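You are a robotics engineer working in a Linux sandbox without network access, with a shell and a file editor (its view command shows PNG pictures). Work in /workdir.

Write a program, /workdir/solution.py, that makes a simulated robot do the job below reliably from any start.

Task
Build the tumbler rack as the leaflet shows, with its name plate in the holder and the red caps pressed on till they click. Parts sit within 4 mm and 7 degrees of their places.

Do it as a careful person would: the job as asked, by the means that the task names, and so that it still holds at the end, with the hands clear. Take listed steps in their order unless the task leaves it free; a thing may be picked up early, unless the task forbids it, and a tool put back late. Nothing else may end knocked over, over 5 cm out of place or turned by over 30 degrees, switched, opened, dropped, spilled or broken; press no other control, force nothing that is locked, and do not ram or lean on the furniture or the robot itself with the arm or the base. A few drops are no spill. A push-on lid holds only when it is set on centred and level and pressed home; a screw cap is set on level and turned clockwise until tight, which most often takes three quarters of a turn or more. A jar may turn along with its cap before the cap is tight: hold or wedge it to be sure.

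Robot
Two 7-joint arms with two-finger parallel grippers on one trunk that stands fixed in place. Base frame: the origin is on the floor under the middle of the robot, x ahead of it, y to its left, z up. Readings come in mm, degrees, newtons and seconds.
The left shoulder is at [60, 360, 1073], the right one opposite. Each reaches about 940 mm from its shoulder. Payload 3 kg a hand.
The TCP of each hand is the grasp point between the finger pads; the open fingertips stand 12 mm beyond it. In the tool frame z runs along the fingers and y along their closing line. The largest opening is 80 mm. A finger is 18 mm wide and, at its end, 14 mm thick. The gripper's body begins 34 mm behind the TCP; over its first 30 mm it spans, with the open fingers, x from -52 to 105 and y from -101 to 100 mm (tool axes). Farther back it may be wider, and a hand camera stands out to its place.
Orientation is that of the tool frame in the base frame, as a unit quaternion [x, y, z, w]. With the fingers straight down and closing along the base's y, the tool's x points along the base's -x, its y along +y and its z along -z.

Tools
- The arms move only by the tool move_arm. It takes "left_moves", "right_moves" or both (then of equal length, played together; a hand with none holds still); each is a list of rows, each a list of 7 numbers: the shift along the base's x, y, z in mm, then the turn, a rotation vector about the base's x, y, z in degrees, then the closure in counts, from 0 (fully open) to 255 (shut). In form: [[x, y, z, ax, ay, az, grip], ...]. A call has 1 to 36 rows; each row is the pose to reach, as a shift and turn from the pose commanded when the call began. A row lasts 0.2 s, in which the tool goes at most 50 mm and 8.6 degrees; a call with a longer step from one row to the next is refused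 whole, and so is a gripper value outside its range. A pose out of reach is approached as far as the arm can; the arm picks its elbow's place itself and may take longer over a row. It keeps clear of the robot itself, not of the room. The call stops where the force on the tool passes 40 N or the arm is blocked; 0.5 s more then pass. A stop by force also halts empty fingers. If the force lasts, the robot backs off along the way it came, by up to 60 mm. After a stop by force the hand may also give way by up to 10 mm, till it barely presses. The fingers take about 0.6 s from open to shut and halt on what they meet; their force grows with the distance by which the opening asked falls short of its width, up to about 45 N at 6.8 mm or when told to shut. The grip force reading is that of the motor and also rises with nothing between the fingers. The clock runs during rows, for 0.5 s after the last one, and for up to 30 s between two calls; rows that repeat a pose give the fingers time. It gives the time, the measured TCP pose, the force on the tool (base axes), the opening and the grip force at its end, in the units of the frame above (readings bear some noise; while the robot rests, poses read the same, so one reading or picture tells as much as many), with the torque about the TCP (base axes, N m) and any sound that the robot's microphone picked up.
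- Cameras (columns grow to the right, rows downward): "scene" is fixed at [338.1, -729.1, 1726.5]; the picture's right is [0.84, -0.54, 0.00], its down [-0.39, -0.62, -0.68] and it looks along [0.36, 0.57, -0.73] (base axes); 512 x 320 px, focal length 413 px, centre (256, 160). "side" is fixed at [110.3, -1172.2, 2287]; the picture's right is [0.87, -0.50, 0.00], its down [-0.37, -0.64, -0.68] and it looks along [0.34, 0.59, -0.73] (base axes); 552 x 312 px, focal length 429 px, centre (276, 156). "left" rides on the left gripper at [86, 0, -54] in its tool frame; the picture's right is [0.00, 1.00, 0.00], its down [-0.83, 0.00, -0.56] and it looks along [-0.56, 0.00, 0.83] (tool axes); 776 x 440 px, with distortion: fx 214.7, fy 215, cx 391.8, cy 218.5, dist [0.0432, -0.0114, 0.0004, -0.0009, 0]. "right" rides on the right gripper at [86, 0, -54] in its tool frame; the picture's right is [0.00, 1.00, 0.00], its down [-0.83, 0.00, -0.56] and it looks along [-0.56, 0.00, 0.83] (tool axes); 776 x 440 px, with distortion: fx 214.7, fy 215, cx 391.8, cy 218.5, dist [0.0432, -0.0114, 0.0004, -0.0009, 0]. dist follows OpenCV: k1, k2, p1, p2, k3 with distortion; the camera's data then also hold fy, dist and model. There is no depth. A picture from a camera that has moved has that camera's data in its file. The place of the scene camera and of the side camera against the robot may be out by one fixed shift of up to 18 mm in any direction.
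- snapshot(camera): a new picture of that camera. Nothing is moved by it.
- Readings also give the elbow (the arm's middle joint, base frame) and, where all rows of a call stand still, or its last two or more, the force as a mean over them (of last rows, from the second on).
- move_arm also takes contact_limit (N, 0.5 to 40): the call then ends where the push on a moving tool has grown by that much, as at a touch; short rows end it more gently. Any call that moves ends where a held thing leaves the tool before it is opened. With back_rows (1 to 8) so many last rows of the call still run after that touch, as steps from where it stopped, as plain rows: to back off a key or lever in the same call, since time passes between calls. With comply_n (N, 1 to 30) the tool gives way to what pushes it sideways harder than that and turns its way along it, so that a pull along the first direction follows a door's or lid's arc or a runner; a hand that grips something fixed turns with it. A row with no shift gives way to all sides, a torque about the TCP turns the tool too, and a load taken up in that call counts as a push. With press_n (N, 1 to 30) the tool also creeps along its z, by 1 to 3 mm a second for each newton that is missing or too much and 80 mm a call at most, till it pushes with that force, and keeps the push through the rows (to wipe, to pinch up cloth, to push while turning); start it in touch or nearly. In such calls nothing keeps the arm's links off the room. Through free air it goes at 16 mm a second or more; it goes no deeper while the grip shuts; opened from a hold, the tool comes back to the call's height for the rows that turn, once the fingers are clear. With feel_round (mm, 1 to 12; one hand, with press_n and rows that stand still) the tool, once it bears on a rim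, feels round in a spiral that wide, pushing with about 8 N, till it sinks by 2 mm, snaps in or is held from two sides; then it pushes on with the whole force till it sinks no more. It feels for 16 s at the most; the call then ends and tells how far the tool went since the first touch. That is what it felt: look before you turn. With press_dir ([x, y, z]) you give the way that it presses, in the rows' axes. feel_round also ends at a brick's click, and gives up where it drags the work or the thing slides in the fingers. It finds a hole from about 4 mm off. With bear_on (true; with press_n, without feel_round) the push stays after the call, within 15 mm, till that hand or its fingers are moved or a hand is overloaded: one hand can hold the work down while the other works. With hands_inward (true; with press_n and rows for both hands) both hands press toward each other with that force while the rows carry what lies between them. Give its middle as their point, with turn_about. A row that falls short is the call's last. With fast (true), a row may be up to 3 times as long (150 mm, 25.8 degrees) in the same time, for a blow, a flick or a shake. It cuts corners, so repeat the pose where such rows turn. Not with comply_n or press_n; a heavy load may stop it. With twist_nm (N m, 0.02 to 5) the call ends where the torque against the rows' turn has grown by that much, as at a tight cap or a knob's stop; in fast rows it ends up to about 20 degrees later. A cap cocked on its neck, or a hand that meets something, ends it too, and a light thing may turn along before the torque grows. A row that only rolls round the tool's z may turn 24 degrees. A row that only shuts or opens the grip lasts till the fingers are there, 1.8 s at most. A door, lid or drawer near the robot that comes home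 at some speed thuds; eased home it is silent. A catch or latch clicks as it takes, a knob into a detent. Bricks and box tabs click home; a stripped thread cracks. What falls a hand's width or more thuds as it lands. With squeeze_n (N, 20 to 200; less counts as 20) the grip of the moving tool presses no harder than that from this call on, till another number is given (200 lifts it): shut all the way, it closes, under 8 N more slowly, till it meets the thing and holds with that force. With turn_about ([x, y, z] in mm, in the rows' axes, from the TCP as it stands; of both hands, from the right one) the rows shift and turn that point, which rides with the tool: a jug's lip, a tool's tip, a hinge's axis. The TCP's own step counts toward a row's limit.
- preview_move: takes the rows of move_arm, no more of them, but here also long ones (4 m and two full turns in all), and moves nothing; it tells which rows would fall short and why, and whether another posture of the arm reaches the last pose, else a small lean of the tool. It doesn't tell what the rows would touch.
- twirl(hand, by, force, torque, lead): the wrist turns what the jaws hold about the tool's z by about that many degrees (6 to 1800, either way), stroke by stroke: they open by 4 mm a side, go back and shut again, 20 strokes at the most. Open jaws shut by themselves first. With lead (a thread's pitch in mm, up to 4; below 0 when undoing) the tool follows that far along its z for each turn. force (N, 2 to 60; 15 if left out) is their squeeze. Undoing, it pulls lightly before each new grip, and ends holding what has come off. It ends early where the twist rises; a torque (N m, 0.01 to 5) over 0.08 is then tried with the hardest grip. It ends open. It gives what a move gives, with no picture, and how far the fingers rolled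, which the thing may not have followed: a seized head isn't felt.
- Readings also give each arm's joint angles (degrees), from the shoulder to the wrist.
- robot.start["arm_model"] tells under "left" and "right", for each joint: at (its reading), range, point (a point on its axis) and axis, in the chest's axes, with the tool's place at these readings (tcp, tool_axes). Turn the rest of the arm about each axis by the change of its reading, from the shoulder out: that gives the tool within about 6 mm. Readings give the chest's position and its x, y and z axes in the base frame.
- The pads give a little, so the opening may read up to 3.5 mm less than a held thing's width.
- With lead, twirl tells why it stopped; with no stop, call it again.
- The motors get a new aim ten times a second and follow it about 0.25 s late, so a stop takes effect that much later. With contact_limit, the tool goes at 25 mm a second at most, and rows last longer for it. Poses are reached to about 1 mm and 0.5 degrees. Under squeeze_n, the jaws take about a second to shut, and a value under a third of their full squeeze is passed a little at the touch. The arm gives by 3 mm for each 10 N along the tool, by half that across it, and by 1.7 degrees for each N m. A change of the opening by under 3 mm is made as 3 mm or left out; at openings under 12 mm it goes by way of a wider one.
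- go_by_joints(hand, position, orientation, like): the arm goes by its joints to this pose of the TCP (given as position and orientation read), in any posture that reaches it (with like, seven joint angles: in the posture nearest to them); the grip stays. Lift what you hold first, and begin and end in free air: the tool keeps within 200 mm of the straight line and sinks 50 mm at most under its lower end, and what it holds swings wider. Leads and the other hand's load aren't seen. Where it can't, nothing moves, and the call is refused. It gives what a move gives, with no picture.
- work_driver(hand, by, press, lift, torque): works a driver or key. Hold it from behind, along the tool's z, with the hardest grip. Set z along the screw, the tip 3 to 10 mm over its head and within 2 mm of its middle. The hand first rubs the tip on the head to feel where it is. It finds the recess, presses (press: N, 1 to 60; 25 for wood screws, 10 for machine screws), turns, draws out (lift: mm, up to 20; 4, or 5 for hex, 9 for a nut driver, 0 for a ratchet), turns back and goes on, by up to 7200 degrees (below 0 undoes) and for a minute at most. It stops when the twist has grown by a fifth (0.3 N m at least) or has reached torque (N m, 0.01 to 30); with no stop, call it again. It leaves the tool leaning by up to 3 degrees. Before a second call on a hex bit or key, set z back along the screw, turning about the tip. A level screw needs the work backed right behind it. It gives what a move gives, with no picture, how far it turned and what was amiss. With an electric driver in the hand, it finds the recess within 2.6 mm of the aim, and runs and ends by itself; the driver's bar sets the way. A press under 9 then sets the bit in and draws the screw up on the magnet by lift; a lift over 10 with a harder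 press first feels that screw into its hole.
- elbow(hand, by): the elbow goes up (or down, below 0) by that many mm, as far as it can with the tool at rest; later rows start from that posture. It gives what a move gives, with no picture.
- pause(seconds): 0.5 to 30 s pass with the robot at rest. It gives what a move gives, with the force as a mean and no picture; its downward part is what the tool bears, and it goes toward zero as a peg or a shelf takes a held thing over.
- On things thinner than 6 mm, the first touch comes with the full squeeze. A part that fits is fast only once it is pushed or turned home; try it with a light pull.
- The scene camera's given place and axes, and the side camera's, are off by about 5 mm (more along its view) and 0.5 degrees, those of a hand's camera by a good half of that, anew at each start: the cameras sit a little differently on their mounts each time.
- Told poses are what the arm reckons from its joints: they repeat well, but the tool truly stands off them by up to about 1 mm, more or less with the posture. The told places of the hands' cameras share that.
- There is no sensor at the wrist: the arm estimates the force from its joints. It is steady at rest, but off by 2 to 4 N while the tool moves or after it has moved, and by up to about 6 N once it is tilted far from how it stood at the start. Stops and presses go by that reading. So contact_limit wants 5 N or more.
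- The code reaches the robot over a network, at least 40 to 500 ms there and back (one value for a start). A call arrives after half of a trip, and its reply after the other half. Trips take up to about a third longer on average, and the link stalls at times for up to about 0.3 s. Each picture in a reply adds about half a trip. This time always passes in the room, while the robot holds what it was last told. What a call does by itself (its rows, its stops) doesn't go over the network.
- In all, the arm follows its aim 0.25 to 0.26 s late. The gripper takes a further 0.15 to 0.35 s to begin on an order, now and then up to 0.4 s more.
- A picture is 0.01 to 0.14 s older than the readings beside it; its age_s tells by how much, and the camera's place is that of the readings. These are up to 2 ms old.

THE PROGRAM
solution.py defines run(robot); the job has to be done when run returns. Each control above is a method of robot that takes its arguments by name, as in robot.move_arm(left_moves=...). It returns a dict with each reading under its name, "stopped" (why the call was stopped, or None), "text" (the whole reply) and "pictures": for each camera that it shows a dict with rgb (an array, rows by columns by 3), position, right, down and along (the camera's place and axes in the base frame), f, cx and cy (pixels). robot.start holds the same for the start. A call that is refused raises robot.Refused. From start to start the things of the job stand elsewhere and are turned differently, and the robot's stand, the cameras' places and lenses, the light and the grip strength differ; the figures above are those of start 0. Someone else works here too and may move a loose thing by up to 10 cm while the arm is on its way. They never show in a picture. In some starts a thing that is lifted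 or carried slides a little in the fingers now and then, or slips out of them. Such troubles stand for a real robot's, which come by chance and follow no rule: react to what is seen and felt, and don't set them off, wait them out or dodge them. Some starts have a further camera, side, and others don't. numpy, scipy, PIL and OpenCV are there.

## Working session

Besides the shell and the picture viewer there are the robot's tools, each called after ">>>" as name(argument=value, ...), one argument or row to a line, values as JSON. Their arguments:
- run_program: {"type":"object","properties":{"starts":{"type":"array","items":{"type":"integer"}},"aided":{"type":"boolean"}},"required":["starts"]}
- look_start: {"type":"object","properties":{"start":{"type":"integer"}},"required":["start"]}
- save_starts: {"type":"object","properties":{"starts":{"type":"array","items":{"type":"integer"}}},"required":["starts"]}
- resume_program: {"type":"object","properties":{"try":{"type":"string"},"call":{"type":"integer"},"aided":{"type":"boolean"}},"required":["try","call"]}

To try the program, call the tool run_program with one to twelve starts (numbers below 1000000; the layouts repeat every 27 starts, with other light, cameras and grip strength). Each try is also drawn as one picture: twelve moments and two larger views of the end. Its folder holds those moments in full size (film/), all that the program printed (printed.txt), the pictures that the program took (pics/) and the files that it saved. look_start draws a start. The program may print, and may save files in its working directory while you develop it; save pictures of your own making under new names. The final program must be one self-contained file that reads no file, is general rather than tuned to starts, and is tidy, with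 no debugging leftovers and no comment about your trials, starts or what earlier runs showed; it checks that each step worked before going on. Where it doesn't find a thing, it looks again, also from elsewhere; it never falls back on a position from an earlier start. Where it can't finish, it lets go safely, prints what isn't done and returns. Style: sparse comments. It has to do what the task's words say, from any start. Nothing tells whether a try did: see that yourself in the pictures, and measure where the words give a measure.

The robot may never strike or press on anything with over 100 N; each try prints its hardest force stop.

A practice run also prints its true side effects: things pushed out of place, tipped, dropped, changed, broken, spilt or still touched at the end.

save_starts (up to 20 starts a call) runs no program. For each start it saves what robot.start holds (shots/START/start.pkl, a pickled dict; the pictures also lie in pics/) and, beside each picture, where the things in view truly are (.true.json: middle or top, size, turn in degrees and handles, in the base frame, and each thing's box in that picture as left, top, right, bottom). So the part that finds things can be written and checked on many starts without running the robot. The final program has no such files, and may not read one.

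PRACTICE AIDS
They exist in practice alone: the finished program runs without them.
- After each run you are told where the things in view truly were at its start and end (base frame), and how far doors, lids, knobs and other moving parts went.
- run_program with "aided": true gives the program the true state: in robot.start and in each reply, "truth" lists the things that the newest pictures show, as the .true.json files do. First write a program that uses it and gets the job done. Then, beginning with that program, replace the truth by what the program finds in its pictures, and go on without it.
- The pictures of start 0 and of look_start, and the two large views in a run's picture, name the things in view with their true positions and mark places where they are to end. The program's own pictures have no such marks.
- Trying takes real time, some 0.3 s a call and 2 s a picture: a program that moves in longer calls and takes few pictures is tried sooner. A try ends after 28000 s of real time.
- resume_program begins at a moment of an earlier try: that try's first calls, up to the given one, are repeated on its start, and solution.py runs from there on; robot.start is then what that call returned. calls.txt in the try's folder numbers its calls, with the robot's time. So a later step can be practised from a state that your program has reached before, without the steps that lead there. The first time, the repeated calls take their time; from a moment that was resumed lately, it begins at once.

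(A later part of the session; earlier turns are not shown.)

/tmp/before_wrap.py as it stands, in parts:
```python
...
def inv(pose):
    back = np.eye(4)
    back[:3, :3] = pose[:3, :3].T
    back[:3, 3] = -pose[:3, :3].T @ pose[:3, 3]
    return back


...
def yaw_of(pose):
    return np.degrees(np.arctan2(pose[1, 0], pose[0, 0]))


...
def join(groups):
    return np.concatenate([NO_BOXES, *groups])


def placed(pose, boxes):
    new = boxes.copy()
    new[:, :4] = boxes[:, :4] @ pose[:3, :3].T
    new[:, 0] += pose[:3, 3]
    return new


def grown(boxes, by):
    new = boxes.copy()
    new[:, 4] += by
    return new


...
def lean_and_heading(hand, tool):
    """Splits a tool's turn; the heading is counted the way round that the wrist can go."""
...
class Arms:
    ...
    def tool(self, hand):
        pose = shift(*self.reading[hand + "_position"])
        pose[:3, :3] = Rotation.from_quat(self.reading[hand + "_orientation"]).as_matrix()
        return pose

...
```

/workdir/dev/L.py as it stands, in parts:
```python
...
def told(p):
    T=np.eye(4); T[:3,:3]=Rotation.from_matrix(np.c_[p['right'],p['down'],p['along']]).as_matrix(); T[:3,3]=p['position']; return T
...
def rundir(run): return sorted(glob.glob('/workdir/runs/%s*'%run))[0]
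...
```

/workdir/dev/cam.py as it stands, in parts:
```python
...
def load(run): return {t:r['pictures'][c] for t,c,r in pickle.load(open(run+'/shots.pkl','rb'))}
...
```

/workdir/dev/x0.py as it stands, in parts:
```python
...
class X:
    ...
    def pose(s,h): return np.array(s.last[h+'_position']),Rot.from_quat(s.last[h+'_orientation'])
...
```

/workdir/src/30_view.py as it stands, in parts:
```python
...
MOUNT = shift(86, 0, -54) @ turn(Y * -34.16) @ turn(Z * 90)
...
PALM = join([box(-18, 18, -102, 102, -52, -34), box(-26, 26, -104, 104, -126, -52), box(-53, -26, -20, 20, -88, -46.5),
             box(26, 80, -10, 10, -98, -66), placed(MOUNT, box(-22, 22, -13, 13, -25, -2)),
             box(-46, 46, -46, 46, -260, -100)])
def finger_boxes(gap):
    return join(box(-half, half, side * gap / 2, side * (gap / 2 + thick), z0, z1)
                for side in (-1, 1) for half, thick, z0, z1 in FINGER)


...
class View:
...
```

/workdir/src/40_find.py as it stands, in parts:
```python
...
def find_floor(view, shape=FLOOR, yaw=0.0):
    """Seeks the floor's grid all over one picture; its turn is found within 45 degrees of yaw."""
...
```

>>> run_program(
  starts=[108,137,165,193,223,251,279,308,337,365,393,421],
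)

```text
start 108: the program ran to its end; ended at 799 s after 408 calls; force stops 0; side effects: none; picture: runs/034_start108/film.png
truly, at the start (base frame, mm): rack floor middle [771.0, 38.0, 752.0], turned -89.0 degrees; corner post middle [865.0, -192.0, 803.0], turned -90.0 degrees; corner post middle [939.0, -353.0, 793.0], turned 128.0 degrees; corner post middle [811.0, -307.0, 801.0], turned 106.0 degrees; corner post middle [874.0, -446.0, 791.0], turned 1.0 degrees; rack wall middle [791.0, 448.0, 788.0], turned -4.0 degrees; rack wall middle [789.0, 417.0, 788.0], turned -4.0 degrees; rack wall middle [787.0, 386.0, 788.0], turned -4.0 degrees; rack wall middle [785.0, 355.0, 788.0], turned -4.0 degrees; lower divider middle [783.0, 324.0, 787.0], turned -4.0 degrees; upper divider middle [780.0, 263.0, 787.0], turned -4.0 degrees; lower divider middle [782.0, 294.0, 787.0], turned -4.0 degrees; upper divider middle [778.0, 232.0, 787.0], turned -4.0 degrees; name plate middle [685.0, -285.0, 773.0], turned -90.0 degrees; post cap middle [775.0, -192.0, 755.0], turned -90.0 degrees; post cap middle [775.0, -254.0, 755.0], turned -90.0 degrees
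truly, at the end (base frame, mm): rack floor middle [695.0, 3.0, 752.0], turned -89.0 degrees; corner post middle [822.0, -113.0, 800.0], turned -89.0 degrees; corner post middle [582.0, 119.0, 800.0], turned -179.0 degrees; corner post middle [819.0, 123.0, 800.0], turned 91.0 degrees; corner post middle [586.0, -117.0, 800.0], turned -89.0 degrees; rack wall middle [820.0, 5.0, 804.0], turned -89.0 degrees; rack wall middle [705.0, -115.0, 804.0], turned 1.0 degrees; rack wall middle [585.0, 1.0, 804.0], turned -89.0 degrees; rack wall middle [702.0, 121.0, 804.0], turned 1.0 degrees; lower divider middle [742.0, 3.0, 803.0], turned -89.0 degrees; upper divider middle [703.0, -37.0, 803.0], turned 1.0 degrees; lower divider middle [663.0, 2.0, 803.0], turned -89.0 degrees; upper divider middle [702.0, 42.0, 803.0], turned 1.0 degrees; name plate middle [560.0, 2.0, 771.0], turned -89.0 degrees; post cap middle [582.0, 119.0, 852.0], turned -154.0 degrees; post cap middle [822.0, -113.0, 852.0], turned -90.0 degrees
Setback: the rack is not seen.
Setback: the rack is not seen.
The rack is built.

start 137: the program ran to its end; ended at 588 s after 356 calls; force stops 0; side effects: none; picture: runs/034_start137/film.png
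truly, at the start (base frame, mm): rack floor middle [776.0, 39.0, 752.0], turned -92.0 degrees; corner post middle [865.0, -192.0, 803.0], turned -90.0 degrees; corner post middle [943.0, -341.0, 793.0], turned 19.0 degrees; corner post middle [936.0, -420.0, 793.0], turned -22.0 degrees; corner post middle [790.0, -445.0, 793.0], turned -80.0 degrees; rack wall middle [793.0, 451.0, 788.0], turned -5.0 degrees; rack wall middle [790.0, 420.0, 788.0], turned -5.0 degrees; rack wall middle [787.0, 389.0, 788.0], turned -5.0 degrees; rack wall middle [785.0, 358.0, 788.0], turned -5.0 degrees; lower divider middle [782.0, 327.0, 787.0], turned -5.0 degrees; upper divider middle [777.0, 265.0, 787.0], turned -5.0 degrees; lower divider middle [779.0, 296.0, 787.0], turned -5.0 degrees; upper divider middle [774.0, 234.0, 787.0], turned -5.0 degrees; name plate middle [685.0, -285.0, 773.0], turned -90.0 degrees; post cap middle [762.0, -194.0, 755.0], turned 39.0 degrees; post cap middle [830.0, -289.0, 755.0], turned 33.0 degrees
truly, at the end (base frame, mm): rack floor middle [694.0, 2.0, 752.0], turned -90.0 degrees; corner post middle [818.0, 120.0, 800.0], turned -89.0 degrees; corner post middle [583.0, 120.0, 800.0], turned 90.0 degrees; corner post middle [583.0, -115.0, 800.0], turned 90.0 degrees; corner post middle [819.0, -116.0, 800.0], turned -90.0 degrees; rack wall middle [819.0, 3.0, 804.0], turned -90.0 degrees; rack wall middle [582.0, 2.0, 804.0], turned -90.0 degrees; rack wall middle [701.0, 121.0, 804.0], turned 0.0 degrees; rack wall middle [702.0, -115.0, 804.0], turned 0.0 degrees; lower divider middle [661.0, 2.0, 803.0], turned -90.0 degrees; upper divider middle [701.0, -37.0, 803.0], turned 0.0 degrees; lower divider middle [740.0, 2.0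, 803.0], turned -90.0 degrees; upper divider middle [700.0, 41.0, 803.0], turned 0.0 degrees; name plate middle [558.0, 2.0, 771.0], turned -90.0 degrees; post cap middle [819.0, -116.0, 852.0], turned 39.0 degrees; post cap middle [583.0, 120.0, 852.0], turned 30.0 degrees
The rack is built.

start 165: the program ran to its end; ended at 568 s after 356 calls; force stops 0; side effects: none; picture: runs/034_start165/film.png
truly, at the start (base frame, mm): rack floor middle [775.0, 25.0, 752.0], turned -90.0 degrees; corner post middle [865.0, -192.0, 803.0], turned -90.0 degrees; corner post middle [943.0, -305.0, 793.0], turned -52.0 degrees; corner post middle [770.0, -314.0, 801.0], turned -63.0 degrees; corner post middle [920.0, -398.0, 801.0], turned 148.0 degrees; rack wall middle [768.0, 451.0, 788.0], turned 0.0 degrees; rack wall middle [768.0, 420.0, 788.0], turned 0.0 degrees; rack wall middle [768.0, 389.0, 788.0], turned 0.0 degrees; rack wall middle [768.0, 358.0, 788.0], turned 0.0 degrees; lower divider middle [768.0, 327.0, 787.0], turned 0.0 degrees; upper divider middle [768.0, 265.0, 787.0], turned 0.0 degrees; lower divider middle [768.0, 296.0, 787.0], turned 0.0 degrees; upper divider middle [768.0, 234.0, 787.0], turned 0.0 degrees; name plate middle [685.0, -285.0, 773.0], turned -90.0 degrees; post cap middle [804.0, -194.0, 755.0], turned -4.0 degrees; post cap middle [824.0, -265.0, 755.0], turned -98.0 degrees
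truly, at the end (base frame, mm): rack floor middle [691.0, 1.0, 752.0], turned -90.0 degrees; corner post middle [816.0, 120.0, 800.0], turned -90.0 degrees; corner post middle [580.0, -117.0, 800.0], turned 2.0 degrees; corner post middle [816.0, -116.0, 800.0], turned -90.0 degrees; corner post middle [579.0, 119.0, 800.0], turned -179.0 degrees; rack wall middle [580.0, 2.0, 804.0], turned -90.0 degrees; rack wall middle [699.0, 120.0, 804.0], turned 0.0 degrees; rack wall middle [699.0, -116.0, 804.0], turned 0.0 degrees; rack wall middle [816.0, 2.0, 804.0], turned -90.0 degrees; lower divider middle [738.0, 2.0, 803.0], turned -90.0 degrees; upper divider middle [698.0, -38.0, 803.0], turned 0.0 degrees; lower divider middle [659.0, 1.0, 803.0], turned -90.0 degrees; upper divider middle [699.0, 41.0, 803.0], turned 0.0 degrees; name plate middle [555.0, 1.0, 771.0], turned -90.0 degrees; post cap middle [816.0, -116.0, 852.0], turned -3.0 degrees; post cap middle [816.0, 120.0, 852.0], turned -86.0 degrees
The rack is built.

start 193: the program ran to its end; ended at 632 s after 386 calls; force stops 0; side effects: none; picture: runs/034_start193/film.png
truly, at the start (base frame, mm): rack floor middle [774.0, 77.0, 752.0], turned -87.0 degrees; corner post middle [842.0, -173.0, 801.0], turned -155.0 degrees; corner post middle [882.0, -391.0, 793.0], turned 93.0 degrees; corner post middle [785.0, -171.0, 801.0], turned -25.0 degrees; corner post middle [842.0, -331.0, 801.0], turned -3.0 degrees; rack wall middle [775.0, 494.0, 788.0], turned 0.0 degrees; rack wall middle [775.0, 463.0, 788.0], turned 0.0 degrees; rack wall middle [775.0, 432.0, 788.0], turned 0.0 degrees; rack wall middle [775.0, 401.0, 788.0], turned 0.0 degrees; lower divider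 middle [775.0, 370.0, 787.0], turned 0.0 degrees; upper divider middle [775.0, 308.0, 787.0], turned 0.0 degrees; lower divider middle [775.0, 339.0, 787.0], turned 0.0 degrees; upper divider middle [775.0, 277.0, 787.0], turned 0.0 degrees; name plate middle [700.0, -225.0, 773.0], turned -90.0 degrees; post cap middle [819.0, -111.0, 755.0], turned -59.0 degrees; post cap middle [929.0, -297.0, 755.0], turned 167.0 degrees
truly, at the end (base frame, mm): rack floor middle [694.0, 56.0, 752.0], turned -88.0 degrees; corner post middle [578.0, 170.0, 800.0], turned -178.0 degrees; corner post middle [587.0, -67.0, 800.0], turned 92.0 degrees; corner post middle [814.0, 179.0, 800.0], turned 3.0 degrees; corner post middle [823.0, -57.0, 800.0], turned 2.0 degrees; rack wall middle [819.0, 61.0, 804.0], turned -88.0 degrees; rack wall middle [696.0, 174.0, 804.0], turned 2.0 degrees; rack wall middle [705.0, -62.0, 804.0], turned 2.0 degrees; rack wall middle [582.0, 51.0, 804.0], turned -88.0 degrees; lower divider middle [661.0, 54.0, 803.0], turned -88.0 degrees; upper divider middle [702.0, 16.0, 803.0], turned 2.0 degrees; lower divider middle [739.0, 57.0, 803.0], turned -88.0 degrees; upper divider middle [698.0, 95.0, 803.0], turned 2.0 degrees; name plate middle [559.0, 51.0, 771.0], turned -88.0 degrees; post cap middle [578.0, 170.0, 852.0], turned -57.0 degrees; post cap middle [587.0, -67.0, 852.0], turned -180.0 degrees
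The rack is built.

start 223: the program ran to its end; ended at 1424 s after 763 calls; force stops 1, the hardest at 40 N; side effects: none; picture: runs/034_start223/film.png
truly, at the start (base frame, mm): rack floor middle [775.0, 25.0, 752.0], turned -90.0 degrees; corner post middle [859.0, -189.0, 803.0], turned -89.0 degrees; corner post middle [960.0, -307.0, 793.0], turned 101.0 degrees; corner post middle [826.0, -356.0, 801.0], turned 104.0 degrees; corner post middle [905.0, -393.0, 801.0], turned 162.0 degrees; rack wall middle [777.0, 457.0, 788.0], turned -3.0 degrees; rack wall middle [775.0, 426.0, 788.0], turned -3.0 degrees; rack wall middle [774.0, 395.0, 788.0], turned -3.0 degrees; rack wall middle [772.0, 364.0, 788.0], turned -3.0 degrees; lower divider middle [771.0, 333.0, 787.0], turned -3.0 degrees; upper divider middle [768.0, 271.0, 787.0], turned -3.0 degrees; lower divider middle [769.0, 302.0, 787.0], turned -3.0 degrees; upper divider middle [766.0, 240.0, 787.0], turned -3.0 degrees; name plate middle [681.0, -285.0, 773.0], turned -89.0 degrees; post cap middle [803.0, -162.0, 755.0], turned 147.0 degrees; post cap middle [770.0, -252.0, 755.0], turned -89.0 degrees
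truly, at the end (base frame, mm): rack floor middle [732.0, 3.0, 752.0], turned -87.0 degrees; corner post middle [863.0, -108.0, 800.0], turned -87.0 degrees; corner post middle [628.0, -121.0, 800.0], turned -177.0 degrees; corner post middle [850.0, 127.0, 800.0], turned 93.0 degrees; corner post middle [614.0, 114.0, 800.0], turned -176.0 degrees; rack wall middle [622.0, -4.0, 804.0], turned -87.0 degrees; rack wall middle [807.0, 421.0, 788.0], turned -5.0 degrees; rack wall middle [732.0, 121.0, 804.0], turned 3.0 degrees; rack wall middle [746.0, -114.0, 804.0], turned 3.0 degrees; lower divider middle [780.0, 330.0, 787.0], turned -5.0 degrees; upper divider middle [775.0, 267.0, 787.0], turned -5.0 degrees; lower divider middle [777.0, 298.0, 787.0], turned -5.0 degrees; upper divider middle [772.0, 236.0, 787.0], turned -5.0 degrees; name plate middle [597.0, -6.0, 771.0], turned -86.0 degrees; post cap middle [796.0, -150.0, 755.0], turned 149.0 degrees; post cap middle [759.0, -245.0, 755.0], turned -81.0 degrees
Giving up: too many tries have failed.
Not fitted: 1 x rack wall, 2 x lower divider, 2 x upper divider, 4 x post cap

start 251: the program ran to its end; ended at 205 s after 111 calls; force stops 0; side effects: none; picture: runs/034_start251/film.png
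truly, at the start (base frame, mm): rack floor middle [775.0, -41.0, 752.0], turned -86.0 degrees; corner post middle [865.0, -242.0, 803.0], turned -90.0 degrees; corner post middle [907.0, -494.0, 793.0], turned 97.0 degrees; corner post middle [820.0, -421.0, 801.0], turned -90.0 degrees; corner post middle [784.0, -482.0, 793.0], turned -115.0 degrees; rack wall middle [765.0, 409.0, 788.0], turned 0.0 degrees; rack wall middle [765.0, 378.0, 788.0], turned 0.0 degrees; rack wall middle [765.0, 347.0, 788.0], turned 0.0 degrees; rack wall middle [765.0, 316.0, 788.0], turned 0.0 degrees; lower divider middle [765.0, 285.0, 787.0], turned 0.0 degrees; upper divider middle [764.0, 223.0, 787.0], turned 0.0 degrees; lower divider middle [765.0, 254.0, 787.0], turned 0.0 degrees; upper divider middle [764.0, 192.0, 787.0], turned 0.0 degrees; name plate middle [685.0, -335.0, 773.0], turned -90.0 degrees; post cap middle [775.0, -242.0, 755.0], turned -90.0 degrees; post cap middle [775.0, -304.0, 755.0], turned -90.0 degrees
truly, at the end (base frame, mm): rack floor middle [695.0, -4.0, 752.0], turned -90.0 degrees; corner post middle [865.0, -242.0, 803.0], turned -90.0 degrees; corner post middle [907.0, -494.0, 793.0], turned 97.0 degrees; corner post middle [820.0, -421.0, 801.0], turned -90.0 degrees; corner post middle [784.0, -482.0, 793.0], turned -115.0 degrees; rack wall middle [765.0, 409.0, 788.0], turned 0.0 degrees; rack wall middle [765.0, 378.0, 788.0], turned 0.0 degrees; rack wall middle [765.0, 347.0, 788.0], turned 0.0 degrees; rack wall middle [765.0, 316.0, 788.0], turned 0.0 degrees; lower divider middle [765.0, 285.0, 787.0], turned 0.0 degrees; upper divider middle [764.0, 223.0, 787.0], turned 0.0 degrees; lower divider middle [765.0, 254.0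, 787.0], turned 0.0 degrees; upper divider middle [764.0, 192.0, 787.0], turned 0.0 degrees; name plate middle [600.0, -204.0, 765.0], turned -91.0 degrees; post cap middle [775.0, -242.0, 755.0], turned -90.0 degrees; post cap middle [775.0, -304.0, 755.0], turned -90.0 degrees
Setback: the rack is not seen.
Setback: the rack is not seen.
Setback: the rack is not seen.
Setback: the rack is not seen.
Setback: the rack is not seen.
Setback: the rack is not seen.
Giving up: too many tries have failed.
Not fitted: 1 x name plate, 4 x corner post, 4 x rack wall, 2 x lower divider, 2 x upper divider, 4 x post cap

start 279: the program ran to its end; ended at 761 s after 384 calls; force stops 0; side effects: none; picture: runs/034_start279/film.png
truly, at the start (base frame, mm): rack floor middle [771.0, 14.0, 752.0], turned -94.0 degrees; corner post middle [872.0, -196.0, 803.0], turned -92.0 degrees; corner post middle [808.0, -354.0, 801.0], turned -104.0 degrees; corner post middle [918.0, -403.0, 801.0], turned 92.0 degrees; corner post middle [864.0, -382.0, 803.0], turned -92.0 degrees; rack wall middle [775.0, 457.0, 788.0], turned -3.0 degrees; rack wall middle [773.0, 426.0, 788.0], turned -3.0 degrees; rack wall middle [771.0, 395.0, 788.0], turned -3.0 degrees; rack wall middle [769.0, 364.0, 788.0], turned -3.0 degrees; lower divider middle [768.0, 333.0, 787.0], turned -3.0 degrees; upper divider middle [764.0, 271.0, 787.0], turned -3.0 degrees; lower divider middle [766.0, 302.0, 787.0], turned -3.0 degrees; upper divider middle [762.0, 240.0, 787.0], turned -3.0 degrees; name plate middle [688.0, -281.0, 773.0], turned -92.0 degrees; post cap middle [768.0, -231.0, 755.0], turned 157.0 degrees; post cap middle [908.0, -323.0, 755.0], turned 87.0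 degrees
truly, at the end (base frame, mm): rack floor middle [694.0, 0.0, 752.0], turned -91.0 degrees; corner post middle [822.0, 116.0, 800.0], turned -91.0 degrees; corner post middle [818.0, -120.0, 800.0], turned -91.0 degrees; corner post middle [581.0, -116.0, 800.0], turned 86.0 degrees; corner post middle [586.0, 120.0, 800.0], turned -92.0 degrees; rack wall middle [820.0, -2.0, 804.0], turned -91.0 degrees; rack wall middle [699.0, -119.0, 804.0], turned -1.0 degrees; rack wall middle [583.0, 2.0, 804.0], turned -91.0 degrees; rack wall middle [704.0, 118.0, 804.0], turned -1.0 degrees; lower divider middle [741.0, -1.0, 803.0], turned -91.0 degrees; upper divider middle [701.0, -40.0, 803.0], turned -1.0 degrees; lower divider middle [662.0, 0.0, 803.0], turned -91.0 degrees; upper divider middle [702.0, 38.0, 803.0], turned -1.0 degrees; name plate middle [559.0, 2.0, 771.0], turned -91.0 degrees; post cap middle [818.0, -120.0, 852.0], turned 157.0 degrees; post cap middle [581.0, -116.0, 852.0], turned 96.0 degrees
Setback: the corner post slipped out.
The rack is built.

start 308: the program ran to its end; ended at 626 s after 372 calls; force stops 0; side effects: none; picture: runs/034_start308/film.png
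truly, at the start (base frame, mm): rack floor middle [776.0, 27.0, 752.0], turned 10.0 degrees; corner post middle [865.0, -192.0, 803.0], turned -90.0 degrees; corner post middle [942.0, -339.0, 793.0], turned -175.0 degrees; corner post middle [865.0, -316.0, 803.0], turned -90.0 degrees; corner post middle [865.0, -378.0, 803.0], turned -90.0 degrees; rack wall middle [778.0, 457.0, 788.0], turned -4.0 degrees; rack wall middle [776.0, 426.0, 788.0], turned -4.0 degrees; rack wall middle [774.0, 395.0, 788.0], turned -4.0 degrees; rack wall middle [772.0, 364.0, 788.0], turned -4.0 degrees; lower divider middle [770.0, 334.0, 787.0], turned -4.0 degrees; upper divider middle [766.0, 272.0, 787.0], turned -4.0 degrees; lower divider middle [768.0, 303.0, 787.0], turned -4.0 degrees; upper divider middle [764.0, 241.0, 787.0], turned -4.0 degrees; name plate middle [685.0, -285.0, 773.0], turned -90.0 degrees; post cap middle [794.0, -175.0, 755.0], turned -53.0 degrees; post cap middle [775.0, -254.0, 755.0], turned -90.0 degrees
truly, at the end (base frame, mm): rack floor middle [677.0, 3.0, 752.0], turned 3.0 degrees; corner post middle [788.0, 134.0, 800.0], turned -87.0 degrees; corner post middle [566.0, -114.0, 800.0], turned -87.0 degrees; corner post middle [552.0, 121.0, 800.0], turned -86.0 degrees; corner post middle [801.0, -101.0, 800.0], turned -87.0 degrees; rack wall middle [559.0, 4.0, 804.0], turned -87.0 degrees; rack wall middle [670.0, 127.0, 804.0], turned 3.0 degrees; rack wall middle [794.0, 17.0, 804.0], turned -87.0 degrees; rack wall middle [684.0, -108.0, 804.0], turned 3.0 degrees; lower divider middle [679.0, -29.0, 803.0], turned 3.0 degrees; upper divider middle [716.0, 12.0, 803.0], turned -87.0 degrees; lower divider middle [675.0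, 50.0, 803.0], turned 3.0 degrees; upper divider middle [638.0, 8.0, 803.0], turned -87.0 degrees; name plate middle [685.0, -131.0, 771.0], turned -177.0 degrees; post cap middle [552.0, 121.0, 852.0], turned -47.0 degrees; post cap middle [801.0, -101.0, 852.0], turned -84.0 degrees
The rack is built.

start 337: the program ran to its end; ended at 671 s after 378 calls; force stops 0; side effects: none; picture: runs/034_start337/film.png
truly, at the start (base frame, mm): rack floor middle [756.0, 23.0, 752.0], turned 82.0 degrees; corner post middle [829.0, -163.0, 801.0], turned -37.0 degrees; corner post middle [829.0, -264.0, 801.0], turned -80.0 degrees; corner post middle [790.0, -432.0, 793.0], turned -178.0 degrees; corner post middle [935.0, -435.0, 793.0], turned 94.0 degrees; rack wall middle [777.0, 441.0, 788.0], turned -2.0 degrees; rack wall middle [776.0, 410.0, 788.0], turned -2.0 degrees; rack wall middle [775.0, 379.0, 788.0], turned -2.0 degrees; rack wall middle [773.0, 348.0, 788.0], turned -2.0 degrees; lower divider middle [772.0, 317.0, 787.0], turned -2.0 degrees; upper divider middle [770.0, 255.0, 787.0], turned -2.0 degrees; lower divider middle [771.0, 286.0, 787.0], turned -2.0 degrees; upper divider middle [769.0, 224.0, 787.0], turned -2.0 degrees; name plate middle [685.0, -285.0, 773.0], turned -90.0 degrees; post cap middle [920.0, -360.0, 755.0], turned -177.0 degrees; post cap middle [775.0, -254.0, 755.0], turned -90.0 degrees
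truly, at the end (base frame, mm): rack floor middle [680.0, 1.0, 752.0], turned 90.0 degrees; corner post middle [557.0, 121.0, 800.0], turned 0.0 degrees; corner post middle [792.0, 118.0, 800.0], turned -90.0 degrees; corner post middle [790.0, -117.0, 800.0], turned 179.0 degrees; corner post middle [554.0, -115.0, 800.0], turned 89.0 degrees; rack wall middle [555.0, 2.0, 804.0], turned -90.0 degrees; rack wall middle [675.0, 120.0, 804.0], turned -1.0 degrees; rack wall middle [672.0, -117.0, 804.0], turned 0.0 degrees; rack wall middle [792.0, 1.0, 804.0], turned -90.0 degrees; lower divider middle [634.0, 2.0, 803.0], turned -90.0 degrees; upper divider middle [673.0, -38.0, 803.0], turned 0.0 degrees; lower divider middle [713.0, 1.0, 803.0], turned -90.0 degrees; upper divider middle [674.0, 40.0, 803.0], turned 0.0 degrees; name plate middle [816.0, 1.0, 771.0], turned -91.0 degrees; post cap middle [554.0, -115.0, 852.0], turned -142.0 degrees; post cap middle [790.0, -117.0, 852.0], turned -95.0 degrees
Setback: the fingers did not get round the corner post.
The rack is built.

start 365: the program ran to its end; ended at 571 s after 364 calls; force stops 0; side effects: none; picture: runs/034_start365/film.png
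truly, at the start (base frame, mm): rack floor middle [773.0, 45.0, 752.0], turned -84.0 degrees; corner post middle [781.0, -187.0, 801.0], turned -163.0 degrees; corner post middle [941.0, -399.0, 793.0], turned -123.0 degrees; corner post middle [845.0, -443.0, 793.0], turned 96.0 degrees; corner post middle [940.0, -304.0, 793.0], turned 95.0 degrees; rack wall middle [765.0, 456.0, 788.0], turned -1.0 degrees; rack wall middle [764.0, 425.0, 788.0], turned -1.0 degrees; rack wall middle [764.0, 394.0, 788.0], turned -1.0 degrees; rack wall middle [763.0, 363.0, 788.0], turned -1.0 degrees; lower divider middle [763.0, 332.0, 787.0], turned -1.0 degrees; upper divider middle [762.0, 270.0, 787.0], turned -1.0 degrees; lower divider middle [762.0, 301.0, 787.0], turned -1.0 degrees; upper divider middle [761.0, 239.0, 787.0], turned -1.0 degrees; name plate middle [685.0, -285.0, 773.0], turned -90.0 degrees; post cap middle [768.0, -445.0, 747.0], turned 10.0 degrees; post cap middle [815.0, -265.0, 755.0], turned -175.0 degrees
truly, at the end (base frame, mm): rack floor middle [696.0, 4.0, 752.0], turned -86.0 degrees; corner post middle [814.0, 129.0, 800.0], turned -176.0 degrees; corner post middle [592.0, -121.0, 800.0], turned 3.0 degrees; corner post middle [828.0, -107.0, 800.0], turned -177.0 degrees; corner post middle [578.0, 115.0, 800.0], turned 94.0 degrees; rack wall middle [586.0, -4.0, 804.0], turned -86.0 degrees; rack wall middle [697.0, 122.0, 804.0], turned 3.0 degrees; rack wall middle [821.0, 11.0, 804.0], turned -86.0 degrees; rack wall middle [711.0, -114.0, 804.0], turned 4.0 degrees; lower divider middle [743.0, 6.0, 803.0], turned -87.0 degrees; upper divider middle [706.0, -36.0, 803.0], turned 3.0 degrees; lower divider middle [665.0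, 1.0, 803.0], turned -87.0 degrees; upper divider middle [702.0, 43.0, 803.0], turned 4.0 degrees; name plate middle [561.0, -5.0, 771.0], turned -87.0 degrees; post cap middle [578.0, 115.0, 852.0], turned 6.0 degrees; post cap middle [828.0, -107.0, 852.0], turned -175.0 degrees
The rack is built.

start 393: the program ran to its end; ended at 604 s after 392 calls; force stops 0; side effects: none; picture: runs/034_start393/film.png
truly, at the start (base frame, mm): rack floor middle [776.0, 31.0, 752.0], turned -87.0 degrees; corner post middle [865.0, -192.0, 803.0], turned -90.0 degrees; corner post middle [804.0, -431.0, 793.0], turned 63.0 degrees; corner post middle [780.0, -370.0, 801.0], turned 136.0 degrees; corner post middle [940.0, -363.0, 793.0], turned 158.0 degrees; rack wall middle [777.0, 452.0, 788.0], turned -4.0 degrees; rack wall middle [775.0, 422.0, 788.0], turned -4.0 degrees; rack wall middle [773.0, 391.0, 788.0], turned -4.0 degrees; rack wall middle [770.0, 360.0, 788.0], turned -4.0 degrees; lower divider middle [768.0, 329.0, 787.0], turned -4.0 degrees; upper divider middle [763.0, 267.0, 787.0], turned -4.0 degrees; lower divider middle [766.0, 298.0, 787.0], turned -4.0 degrees; upper divider middle [761.0, 236.0, 787.0], turned -4.0 degrees; name plate middle [685.0, -285.0, 773.0], turned -90.0 degrees; post cap middle [766.0, -173.0, 755.0], turned 135.0 degrees; post cap middle [775.0, -254.0, 755.0], turned -90.0 degrees
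truly, at the end (base frame, mm): rack floor middle [690.0, 1.0, 752.0], turned -88.0 degrees; corner post middle [811.0, 124.0, 800.0], turned -87.0 degrees; corner post middle [575.0, 114.0, 800.0], turned 91.0 degrees; corner post middle [820.0, -112.0, 800.0], turned -178.0 degrees; corner post middle [584.0, -121.0, 800.0], turned -87.0 degrees; rack wall middle [816.0, 6.0, 804.0], turned -88.0 degrees; rack wall middle [702.0, -117.0, 804.0], turned 2.0 degrees; rack wall middle [579.0, -4.0, 804.0], turned -88.0 degrees; rack wall middle [693.0, 119.0, 804.0], turned 2.0 degrees; lower divider middle [658.0, -1.0, 803.0], turned -88.0 degrees; upper divider middle [699.0, -39.0, 803.0], turned 2.0 degrees; lower divider middle [736.0, 2.0, 803.0], turned -88.0 degrees; upper divider middle [696.0, 40.0, 803.0], turned 2.0 degrees; name plate middle [555.0, -4.0, 771.0], turned -88.0 degrees; post cap middle [575.0, 114.0, 852.0], turned 134.0 degrees; post cap middle [820.0, -112.0, 852.0], turned -96.0 degrees
The rack is built.

start 421: the program ran to its end; ended at 560 s after 366 calls; force stops 0; side effects: none; picture: runs/034_start421/film.png
truly, at the start (base frame, mm): rack floor middle [771.0, 23.0, 752.0], turned -90.0 degrees; corner post middle [897.0, -439.0, 793.0], turned -80.0 degrees; corner post middle [788.0, -308.0, 801.0], turned -30.0 degrees; corner post middle [954.0, -358.0, 793.0], turned 89.0 degrees; corner post middle [865.0, -378.0, 803.0], turned -90.0 degrees; rack wall middle [775.0, 443.0, 788.0], turned 0.0 degrees; rack wall middle [775.0, 412.0, 788.0], turned 0.0 degrees; rack wall middle [775.0, 381.0, 788.0], turned 0.0 degrees; rack wall middle [775.0, 350.0, 788.0], turned 0.0 degrees; lower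 divider middle [775.0, 319.0, 787.0], turned 0.0 degrees; upper divider middle [775.0, 257.0, 787.0], turned 0.0 degrees; lower divider middle [775.0, 288.0, 787.0], turned 0.0 degrees; upper divider middle [775.0, 226.0, 787.0], turned 0.0 degrees; name plate middle [685.0, -285.0, 773.0], turned -90.0 degrees; post cap middle [765.0, -428.0, 752.0], turned -85.0 degrees; post cap middle [836.0, -437.0, 747.0], turned 65.0 degrees
truly, at the end (base frame, mm): rack floor middle [700.0, 1.0, 752.0], turned -91.0 degrees; corner post middle [587.0, -115.0, 800.0], turned -91.0 degrees; corner post middle [827.0, 117.0, 800.0], turned -1.0 degrees; corner post middle [592.0, 122.0, 800.0], turned 89.0 degrees; corner post middle [823.0, -119.0, 800.0], turned -91.0 degrees; rack wall middle [825.0, 0.0, 804.0], turned -91.0 degrees; rack wall middle [588.0, 4.0, 804.0], turned -91.0 degrees; rack wall middle [710.0, 119.0, 804.0], turned -1.0 degrees; rack wall middle [705.0, -117.0, 804.0], turned -1.0 degrees; lower divider middle [746.0, 0.0, 803.0], turned -91.0 degrees; upper divider middle [706.0, -38.0, 803.0], turned -1.0 degrees; lower divider middle [667.0, 2.0, 803.0], turned -91.0 degrees; upper divider middle [707.0, 41.0, 803.0], turned -1.0 degrees; name plate middle [564.0, 4.0, 771.0], turned -91.0 degrees; post cap middle [827.0, 117.0, 852.0], turned 14.0 degrees; post cap middle [587.0, -115.0, 852.0], turned 68.0 degrees
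Setback: the post cap is no longer where it was.
The rack is built.
```

```bash
cd /workdir; ls runs/034_start251 runs/034_start251/pics | head -60; sed -n 10,60p runs/034_start251/calls.txt | cut -c1-200
```

```text
runs/034_start251:
calls.txt
film
film.png
pics
printed.txt
solution.py

runs/034_start251/pics:
000_left.json
000_left.png
000_right.json
000_right.png
000_scene.json
000_scene.png
000_side.json
000_side.png
002_right.json
002_right.png
003_left.json
003_left.png
006_right.json
006_right.png
007_left.json
007_left.png
009_right.json
009_right.png
010_left.json
010_left.png
013_right.json
013_right.png
014_left.json
014_left.png
017_right.json
017_right.png
020_right.json
020_right.png
024_right.json
024_right.png
028_left.json
028_left.png
032_left.json
032_left.png
035_left.json
035_left.png
041_right.json
041_right.png
054_left.json
054_left.png
055_right.json
055_right.png
057_right.json
057_right.png
066_left.json
066_left.png
067_right.json
067_right.png
069_right.json
069_right.png
073_left.json
10 12.0 s move_arm
11 12.2 s snapshot
12 12.4 s snapshot
13 40.4 s move_arm
14 40.6 s snapshot
15 42.2 s move_arm
16 43.7 s move_arm
17 43.8 s snapshot
18 47.5 s move_arm
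19 48.8 s move_arm
20 48.9 s snapshot
21 53.1 s move_arm
22 55.7 s move_arm
23 55.9 s snapshot
24 57.6 s move_arm
25 59.1 s move_arm
26 59.3 s snapshot
27 60.7 s move_arm
28 62.0 s move_arm
29 62.1 s snapshot
30 66.1 s move_arm
31 66.3 s preview_move
32 66.4 s preview_move
33 69.8 s move_arm
34 70.0 s snapshot
35 71.2 s move_arm
36 73.1 s move_arm
37 74.3 s move_arm
38 75.6 s move_arm
39 75.8 s preview_move
40 79.7 s move_arm
41 80.8 s move_arm
42 81.0 s preview_move
43 85.1 s move_arm
44 85.2 s snapshot
45 85.4 s snapshot
46 87.6 s move_arm
47 87.7 s snapshot
48 91.8 s move_arm
49 92.0 s preview_move
50 93.3 s move_arm
51 94.4 s move_arm
52 94.6 s preview_move
53 98.0 s move_arm
54 98.2 s snapshot
55 98.4 s snapshot
56 100.3 s move_arm
57 100.5 s snapshot
58 106.8 s move_arm
59 109.7 s move_arm
60 109.8 s snapshot
```

View /workdir/runs/034_start223/film.png

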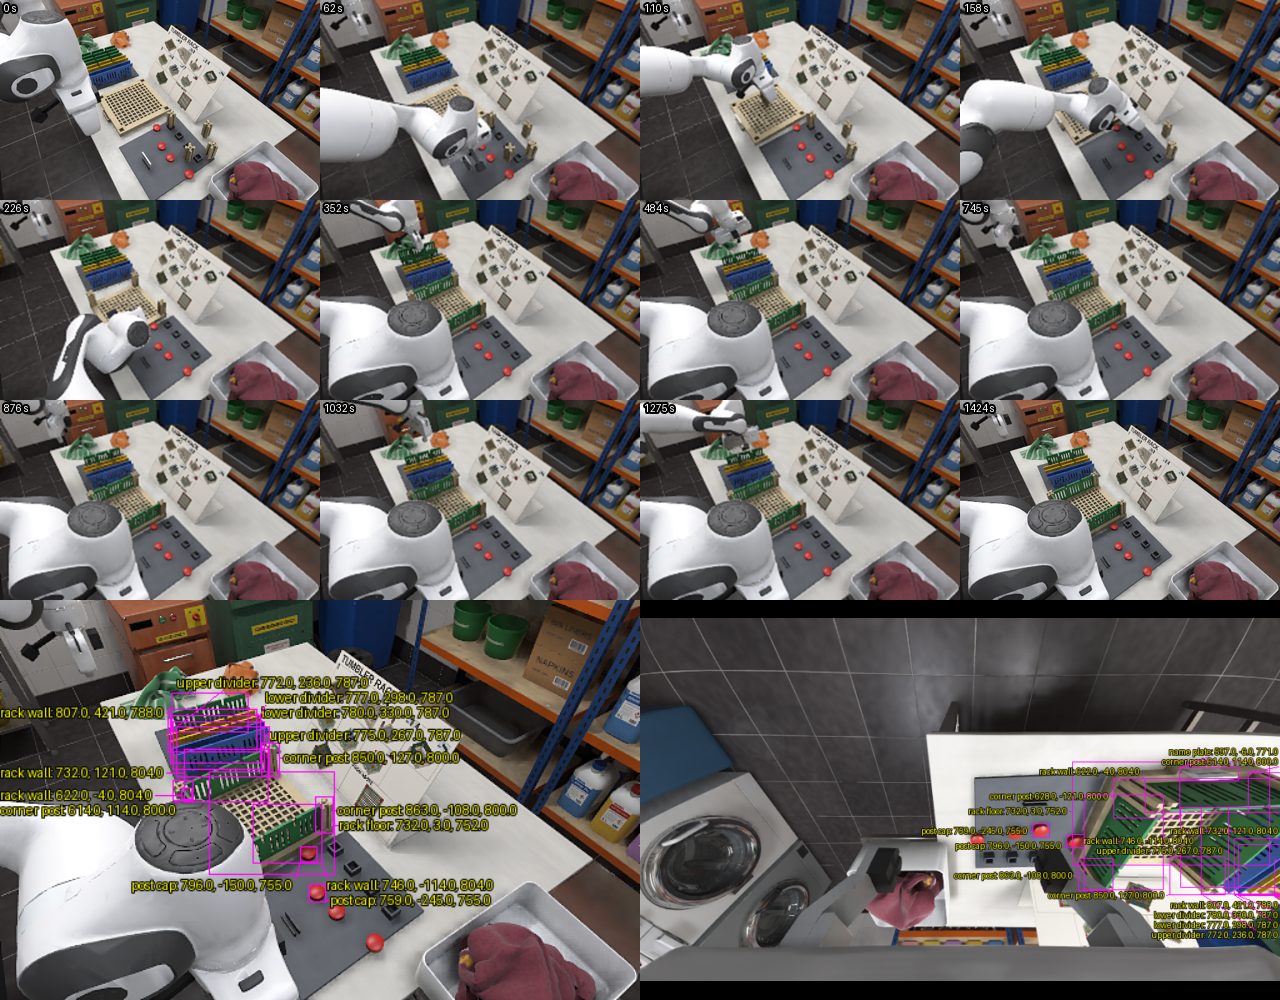

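```bash
cd /workdir && cat runs/034_start223/printed.txt | uniq -c; head -c 600 runs/034_start223/pics/017_*.json; ls runs/034_start223/pics/*.png | sed 's/.*\///' | head -50 | tr '\n' ' '; sed -n 13,50p runs/034_start223/calls.txt | tr '\n' ';'; ls runs/034_start223/film
```

```text
      1 Giving up: too many tries have failed.
      1 Not fitted: 1 x rack wall, 2 x lower divider, 2 x upper divider, 4 x post cap
{"position": [656.8, 24.5, 940.9], "right": [-0.0003, 1.0, 0.0025], "down": [0.8288, -0.0012, 0.5596], "along": [0.5596, 0.0022, -0.8288], "f": 214.7, "cx": 391.8, "cy": 218.5, "fy": 215.0, "dist": [0.0432, -0.0114, 0.0004, -0.0009, 0], "model": "radial", "age_s": 0.085}000_left.png 000_right.png 000_scene.png 000_side.png 002_right.png 003_left.png 006_right.png 007_left.png 009_right.png 010_left.png 013_right.png 014_left.png 017_left.png 020_left.png 024_left.png 030_right.png 043_left.png 045_right.png 051_right.png 057_right.png 067_right.png 078_left.png 087_left.png 093_left.png 099_right.png 108_right.png 114_right.png 119_right.png 128_right.png 133_right.png 138_right.png 147_right.png 154_left.png 155_right.png 161_right.png 168_left.png 180_right.png 181_left.png 187_left.png 192_left.png 205_right.png 206_left.png 212_left.png 217_left.png 229_right.png 230_left.png 236_left.png 241_left.png 248_left.png 250_left.png 13 41.6 s move_arm;14 42.0 s snapshot;15 44.1 s move_arm;16 45.8 s move_arm;17 46.2 s snapshot;18 49.0 s move_arm;19 50.6 s move_arm;20 50.9 s snapshot;21 55.2 s move_arm;22 55.6 s preview_move;23 55.9 s preview_move;24 59.8 s move_arm;25 60.1 s snapshot;26 61.6 s move_arm;27 63.7 s move_arm;28 65.1 s move_arm;29 66.6 s move_arm;30 66.9 s preview_move;31 70.9 s move_arm;32 72.1 s move_arm;33 72.5 s preview_move;34 76.8 s move_arm;35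 77.1 s snapshot;36 77.7 s snapshot;37 79.9 s move_arm;38 81.9 s move_arm;39 83.5 s move_arm;40 85.2 s move_arm;41 85.5 s snapshot;42 91.9 s move_arm;43 92.2 s preview_move;44 92.6 s preview_move;45 96.7 s move_arm;46 97.0 s snapshot;47 98.4 s move_arm;48 101.2 s move_arm;49 103.1 s move_arm;50 104.6 s move_arm;00_0s.png
01_62s.png
02_110s.png
03_158s.png
04_226s.png
05_352s.png
06_484s.png
07_745s.png
08_876s.png
09_1032s.png
10_1275s.png
11_1424s.png
```

```bash
cd /workdir/dev && cat cam.py | head -20; cat >> L.py <<'E'
def plist(run): return sorted((f for f in glob.glob(rundir(run)+'/pics/*.png') if 'left' in f or 'right' in f),key=lambda f:int(os.path.basename(f).split('_')[0]))[2:]
def pv(f,other=None):
    p=json.load(open(f[:-4]+'.json')); p['rgb']=np.array(Image.open(f).convert('RGB'))
    cam=told(p); tool=cam@inv(MOUNT)
    v=View(p,cam,placed(tool,grown(join([finger_boxes(84),PALM[:1]]),2))); v.tool=tool; v.hand='left' if 'left' in f else 'right'; v.name=os.path.basename(f)[:-4]
    return v
E
cat > t61.py <<'E'
from L import *
run=sys.argv[1]
for f in plist(run)[int(sys.argv[2]):int(sys.argv[3])]:
    v=pv(f); fit=find_floor(v)
    print(v.name,v.tool[:3,3].round(),lean_and_heading(v.hand,v.tool).round(),'%.2f'%fit.score,fit.count,fit.pose[:3,3].round(1),'%.1f'%yaw_of(fit.pose))
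E
python3 t61.py 034_start223 6 40
```

```text
import numpy as np, cv2, pickle
from PIL import Image, ImageDraw
def proj(p,X):
    X=np.asarray(X,float)-p['position']
    z=X@p['along']; x=X@p['right']/z; y=X@p['down']/z
    if 'dist' in p:
        k1,k2,p1,p2,k3=p['dist']; r2=x*x+y*y; f=1+r2*(k1+r2*(k2+r2*k3))
        x,y=x*f+2*p1*x*y+p2*(r2+2*x*x),y*f+p1*(r2+2*y*y)+2*p2*x*y
    return np.stack([p['f']*x+p['cx'],p.get('fy',p['f'])*y+p['cy']],-1)
def rect(p,o,ex,ey,xr,yr,s,grid=10,off=0.5):
    xs=np.arange(xr[0],xr[1],1/s); ys=np.arange(yr[1],yr[0],-1/s)
    X=np.array(o)+xs[None,:,None]*np.array(ex)+ys[:,None,None]*np.array(ey)
    uv=(proj(p,X)-off).astype(np.float32)
    a=cv2.remap(p['rgb'],uv[...,0],uv[...,1],cv2.INTER_CUBIC)
    if not grid: return a,xs,ys
    im=Image.fromarray(a); d=ImageDraw.Draw(im)
    for x in np.arange(np.ceil(xr[0]/grid)*grid,xr[1],grid):
        d.text(((x-xr[0])*s-8,0),'%g'%x,fill=(255,0,255),font_size=13)
        for y in np.arange(np.ceil(yr[0]/grid)*grid,yr[1],grid):
            u,v=(x-xr[0])*s,(yr[1]-y)*s; d.line([u-3,v,u+3,v],fill=(255,0,255)); d.line([u,v-3,u,v+3],fill=(255,0,255))
013_right [ 799. -279.  985.] [ -0.   0.   0. -10.] 0.96 477 [782.5  28.4 737.5] -0.3
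014_left [801. 280. 985.] [ 0. -0.  0. 10.] 0.94 527 [783.7  26.1 737.1] 0.0
017_left [743.  25. 887.] [ 0.  0. -0.  0.] 0.87 634 [783.9  25.7 737.6] 0.0
020_left [743.  25. 776.] [-0. -0.  0. -0.] 0.76 378 [784.   25.7 737. ] -0.0
024_left [695.  -2. 885.] [-0.  0.  0.  0.] 0.87 635 [740.5   3.7 737.6] 3.4
030_right [ 679. -284.  845.] [-0.  0.  0. 91.] 0.59 339 [735.1   2.3 737.4] 3.0
043_left [367.  -5. 851.] [  0. -30.   0.   0.] 0.52 494 [739.2   2.8 739.6] 3.4
045_right [595.  -4. 818.] [ 0. -0.  0. 93.] 0.86 468 [733.3   2.1 736.9] 3.1
051_right [595.  -5. 850.] [ 0.  0. -0. 94.] 0.89 565 [733.    2.4 737.1] 3.1
057_right [ 823. -355.  885.] [  3. -10.   0.  14.] 0.92 240 [738.5   6.7 738. ] 3.0
067_right [736.   3. 871.] [ 1. -9.  0.  4.] 0.80 585 [736.9   6.4 737.3] 3.0
078_left [738.   2. 902.] [  1. -20.   0.   3.] 0.78 525 [741.1   3.7 737.9] 3.4
087_left [848. 127. 858.] [  2. -20.   0.   3.] 0.77 209 [741.2   3.7 737.7] 3.4
093_left [849. 128. 890.] [  1. -21.   0.   3.] 0.78 210 [741.9   3.5 737.4] 3.2
099_right [ 857. -187.  886.] [  0. -30.   0.   1.] 0.34 200 [762.4 -49.8 737.2] 2.9
108_right [ 862. -107.  858.] [  1. -30.   0.   3.] 0.48 205 [758.7   8.4 737.9] 3.0
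114_right [ 861. -108.  889.] [  2. -30.   0.   3.] 0.49 205 [758.4   8.4 737.9] 2.9
119_right [ 902. -392.  885.] [-10. -29.   0. -18.] 0.09 221 [ 869.6 -241.6  739.4] 0.8
128_right [613. 115. 858.] [  2. -30.   0.   3.] 0.73 661 [737.2   6.2 737.2] 2.9
133_right [612. 114. 890.] [  2. -30.   0.   3.] 0.79 668 [737.2   6.1 737.5] 3.0
138_right [ 957. -306.  877.] [  9. -49.   0.  11.] 0.09 419 [ 954.4 -222.5  739.8] -0.2
147_right [ 626. -122.  858.] [50.  3. -0. 93.] 0.75 628 [732.7   5.4 738. ] 3.2
154_left [444. -72. 881.] [ -8. -29.   0. -15.] 0.77 660 [741.5   2.9 738.1] 3.3
155_right [ 626. -123.  876.] [50.  3. -0. 93.] 0.77 646 [733.2   5.5 737.9] 3.2
161_right [ 626. -123.  910.] [50.  3. -0. 94.] 0.77 633 [732.4   5.1 737.9] 3.3
168_left [775. 395. 874.] [-0. -0.  0. -3.] 0.60 199 [760.3   6.1 738.4] 3.3
180_right [729. -68. 945.] [30. -0.  0. 90.] 0.89 617 [733.1   4.8 737.5] 3.1
181_left [731. 120. 926.] [ 0.  0. -0.  3.] 0.85 649 [740.9   3.6 737.3] 3.3
187_left [733. 121. 896.] [ 0.  0. -0.  3.] 0.86 633 [740.7   3.8 737.6] 3.4
192_left [755. 365. 874.] [ -1. -10.   0.  -3.] 0.15 568 [808.9 123.9 736.6] -2.7
205_right [ 744. -304.  946.] [30.  0. -0. 90.] 0.81 668 [734.3   4.3 738.3] 3.1
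206_left [ 729. -116.  928.] [  1. -10.   0.   3.] 0.80 635 [741.3   4.2 737.5] 3.4
212_left [ 729. -116.  898.] [  1. -10.   0.   3.] 0.85 631 [741.2   4.1 737.6] 3.4
217_left [778. 458. 874.] [-1.  0.  0. -2.] 0.13 509 [983.5  26.5 739.9] 27.1
```

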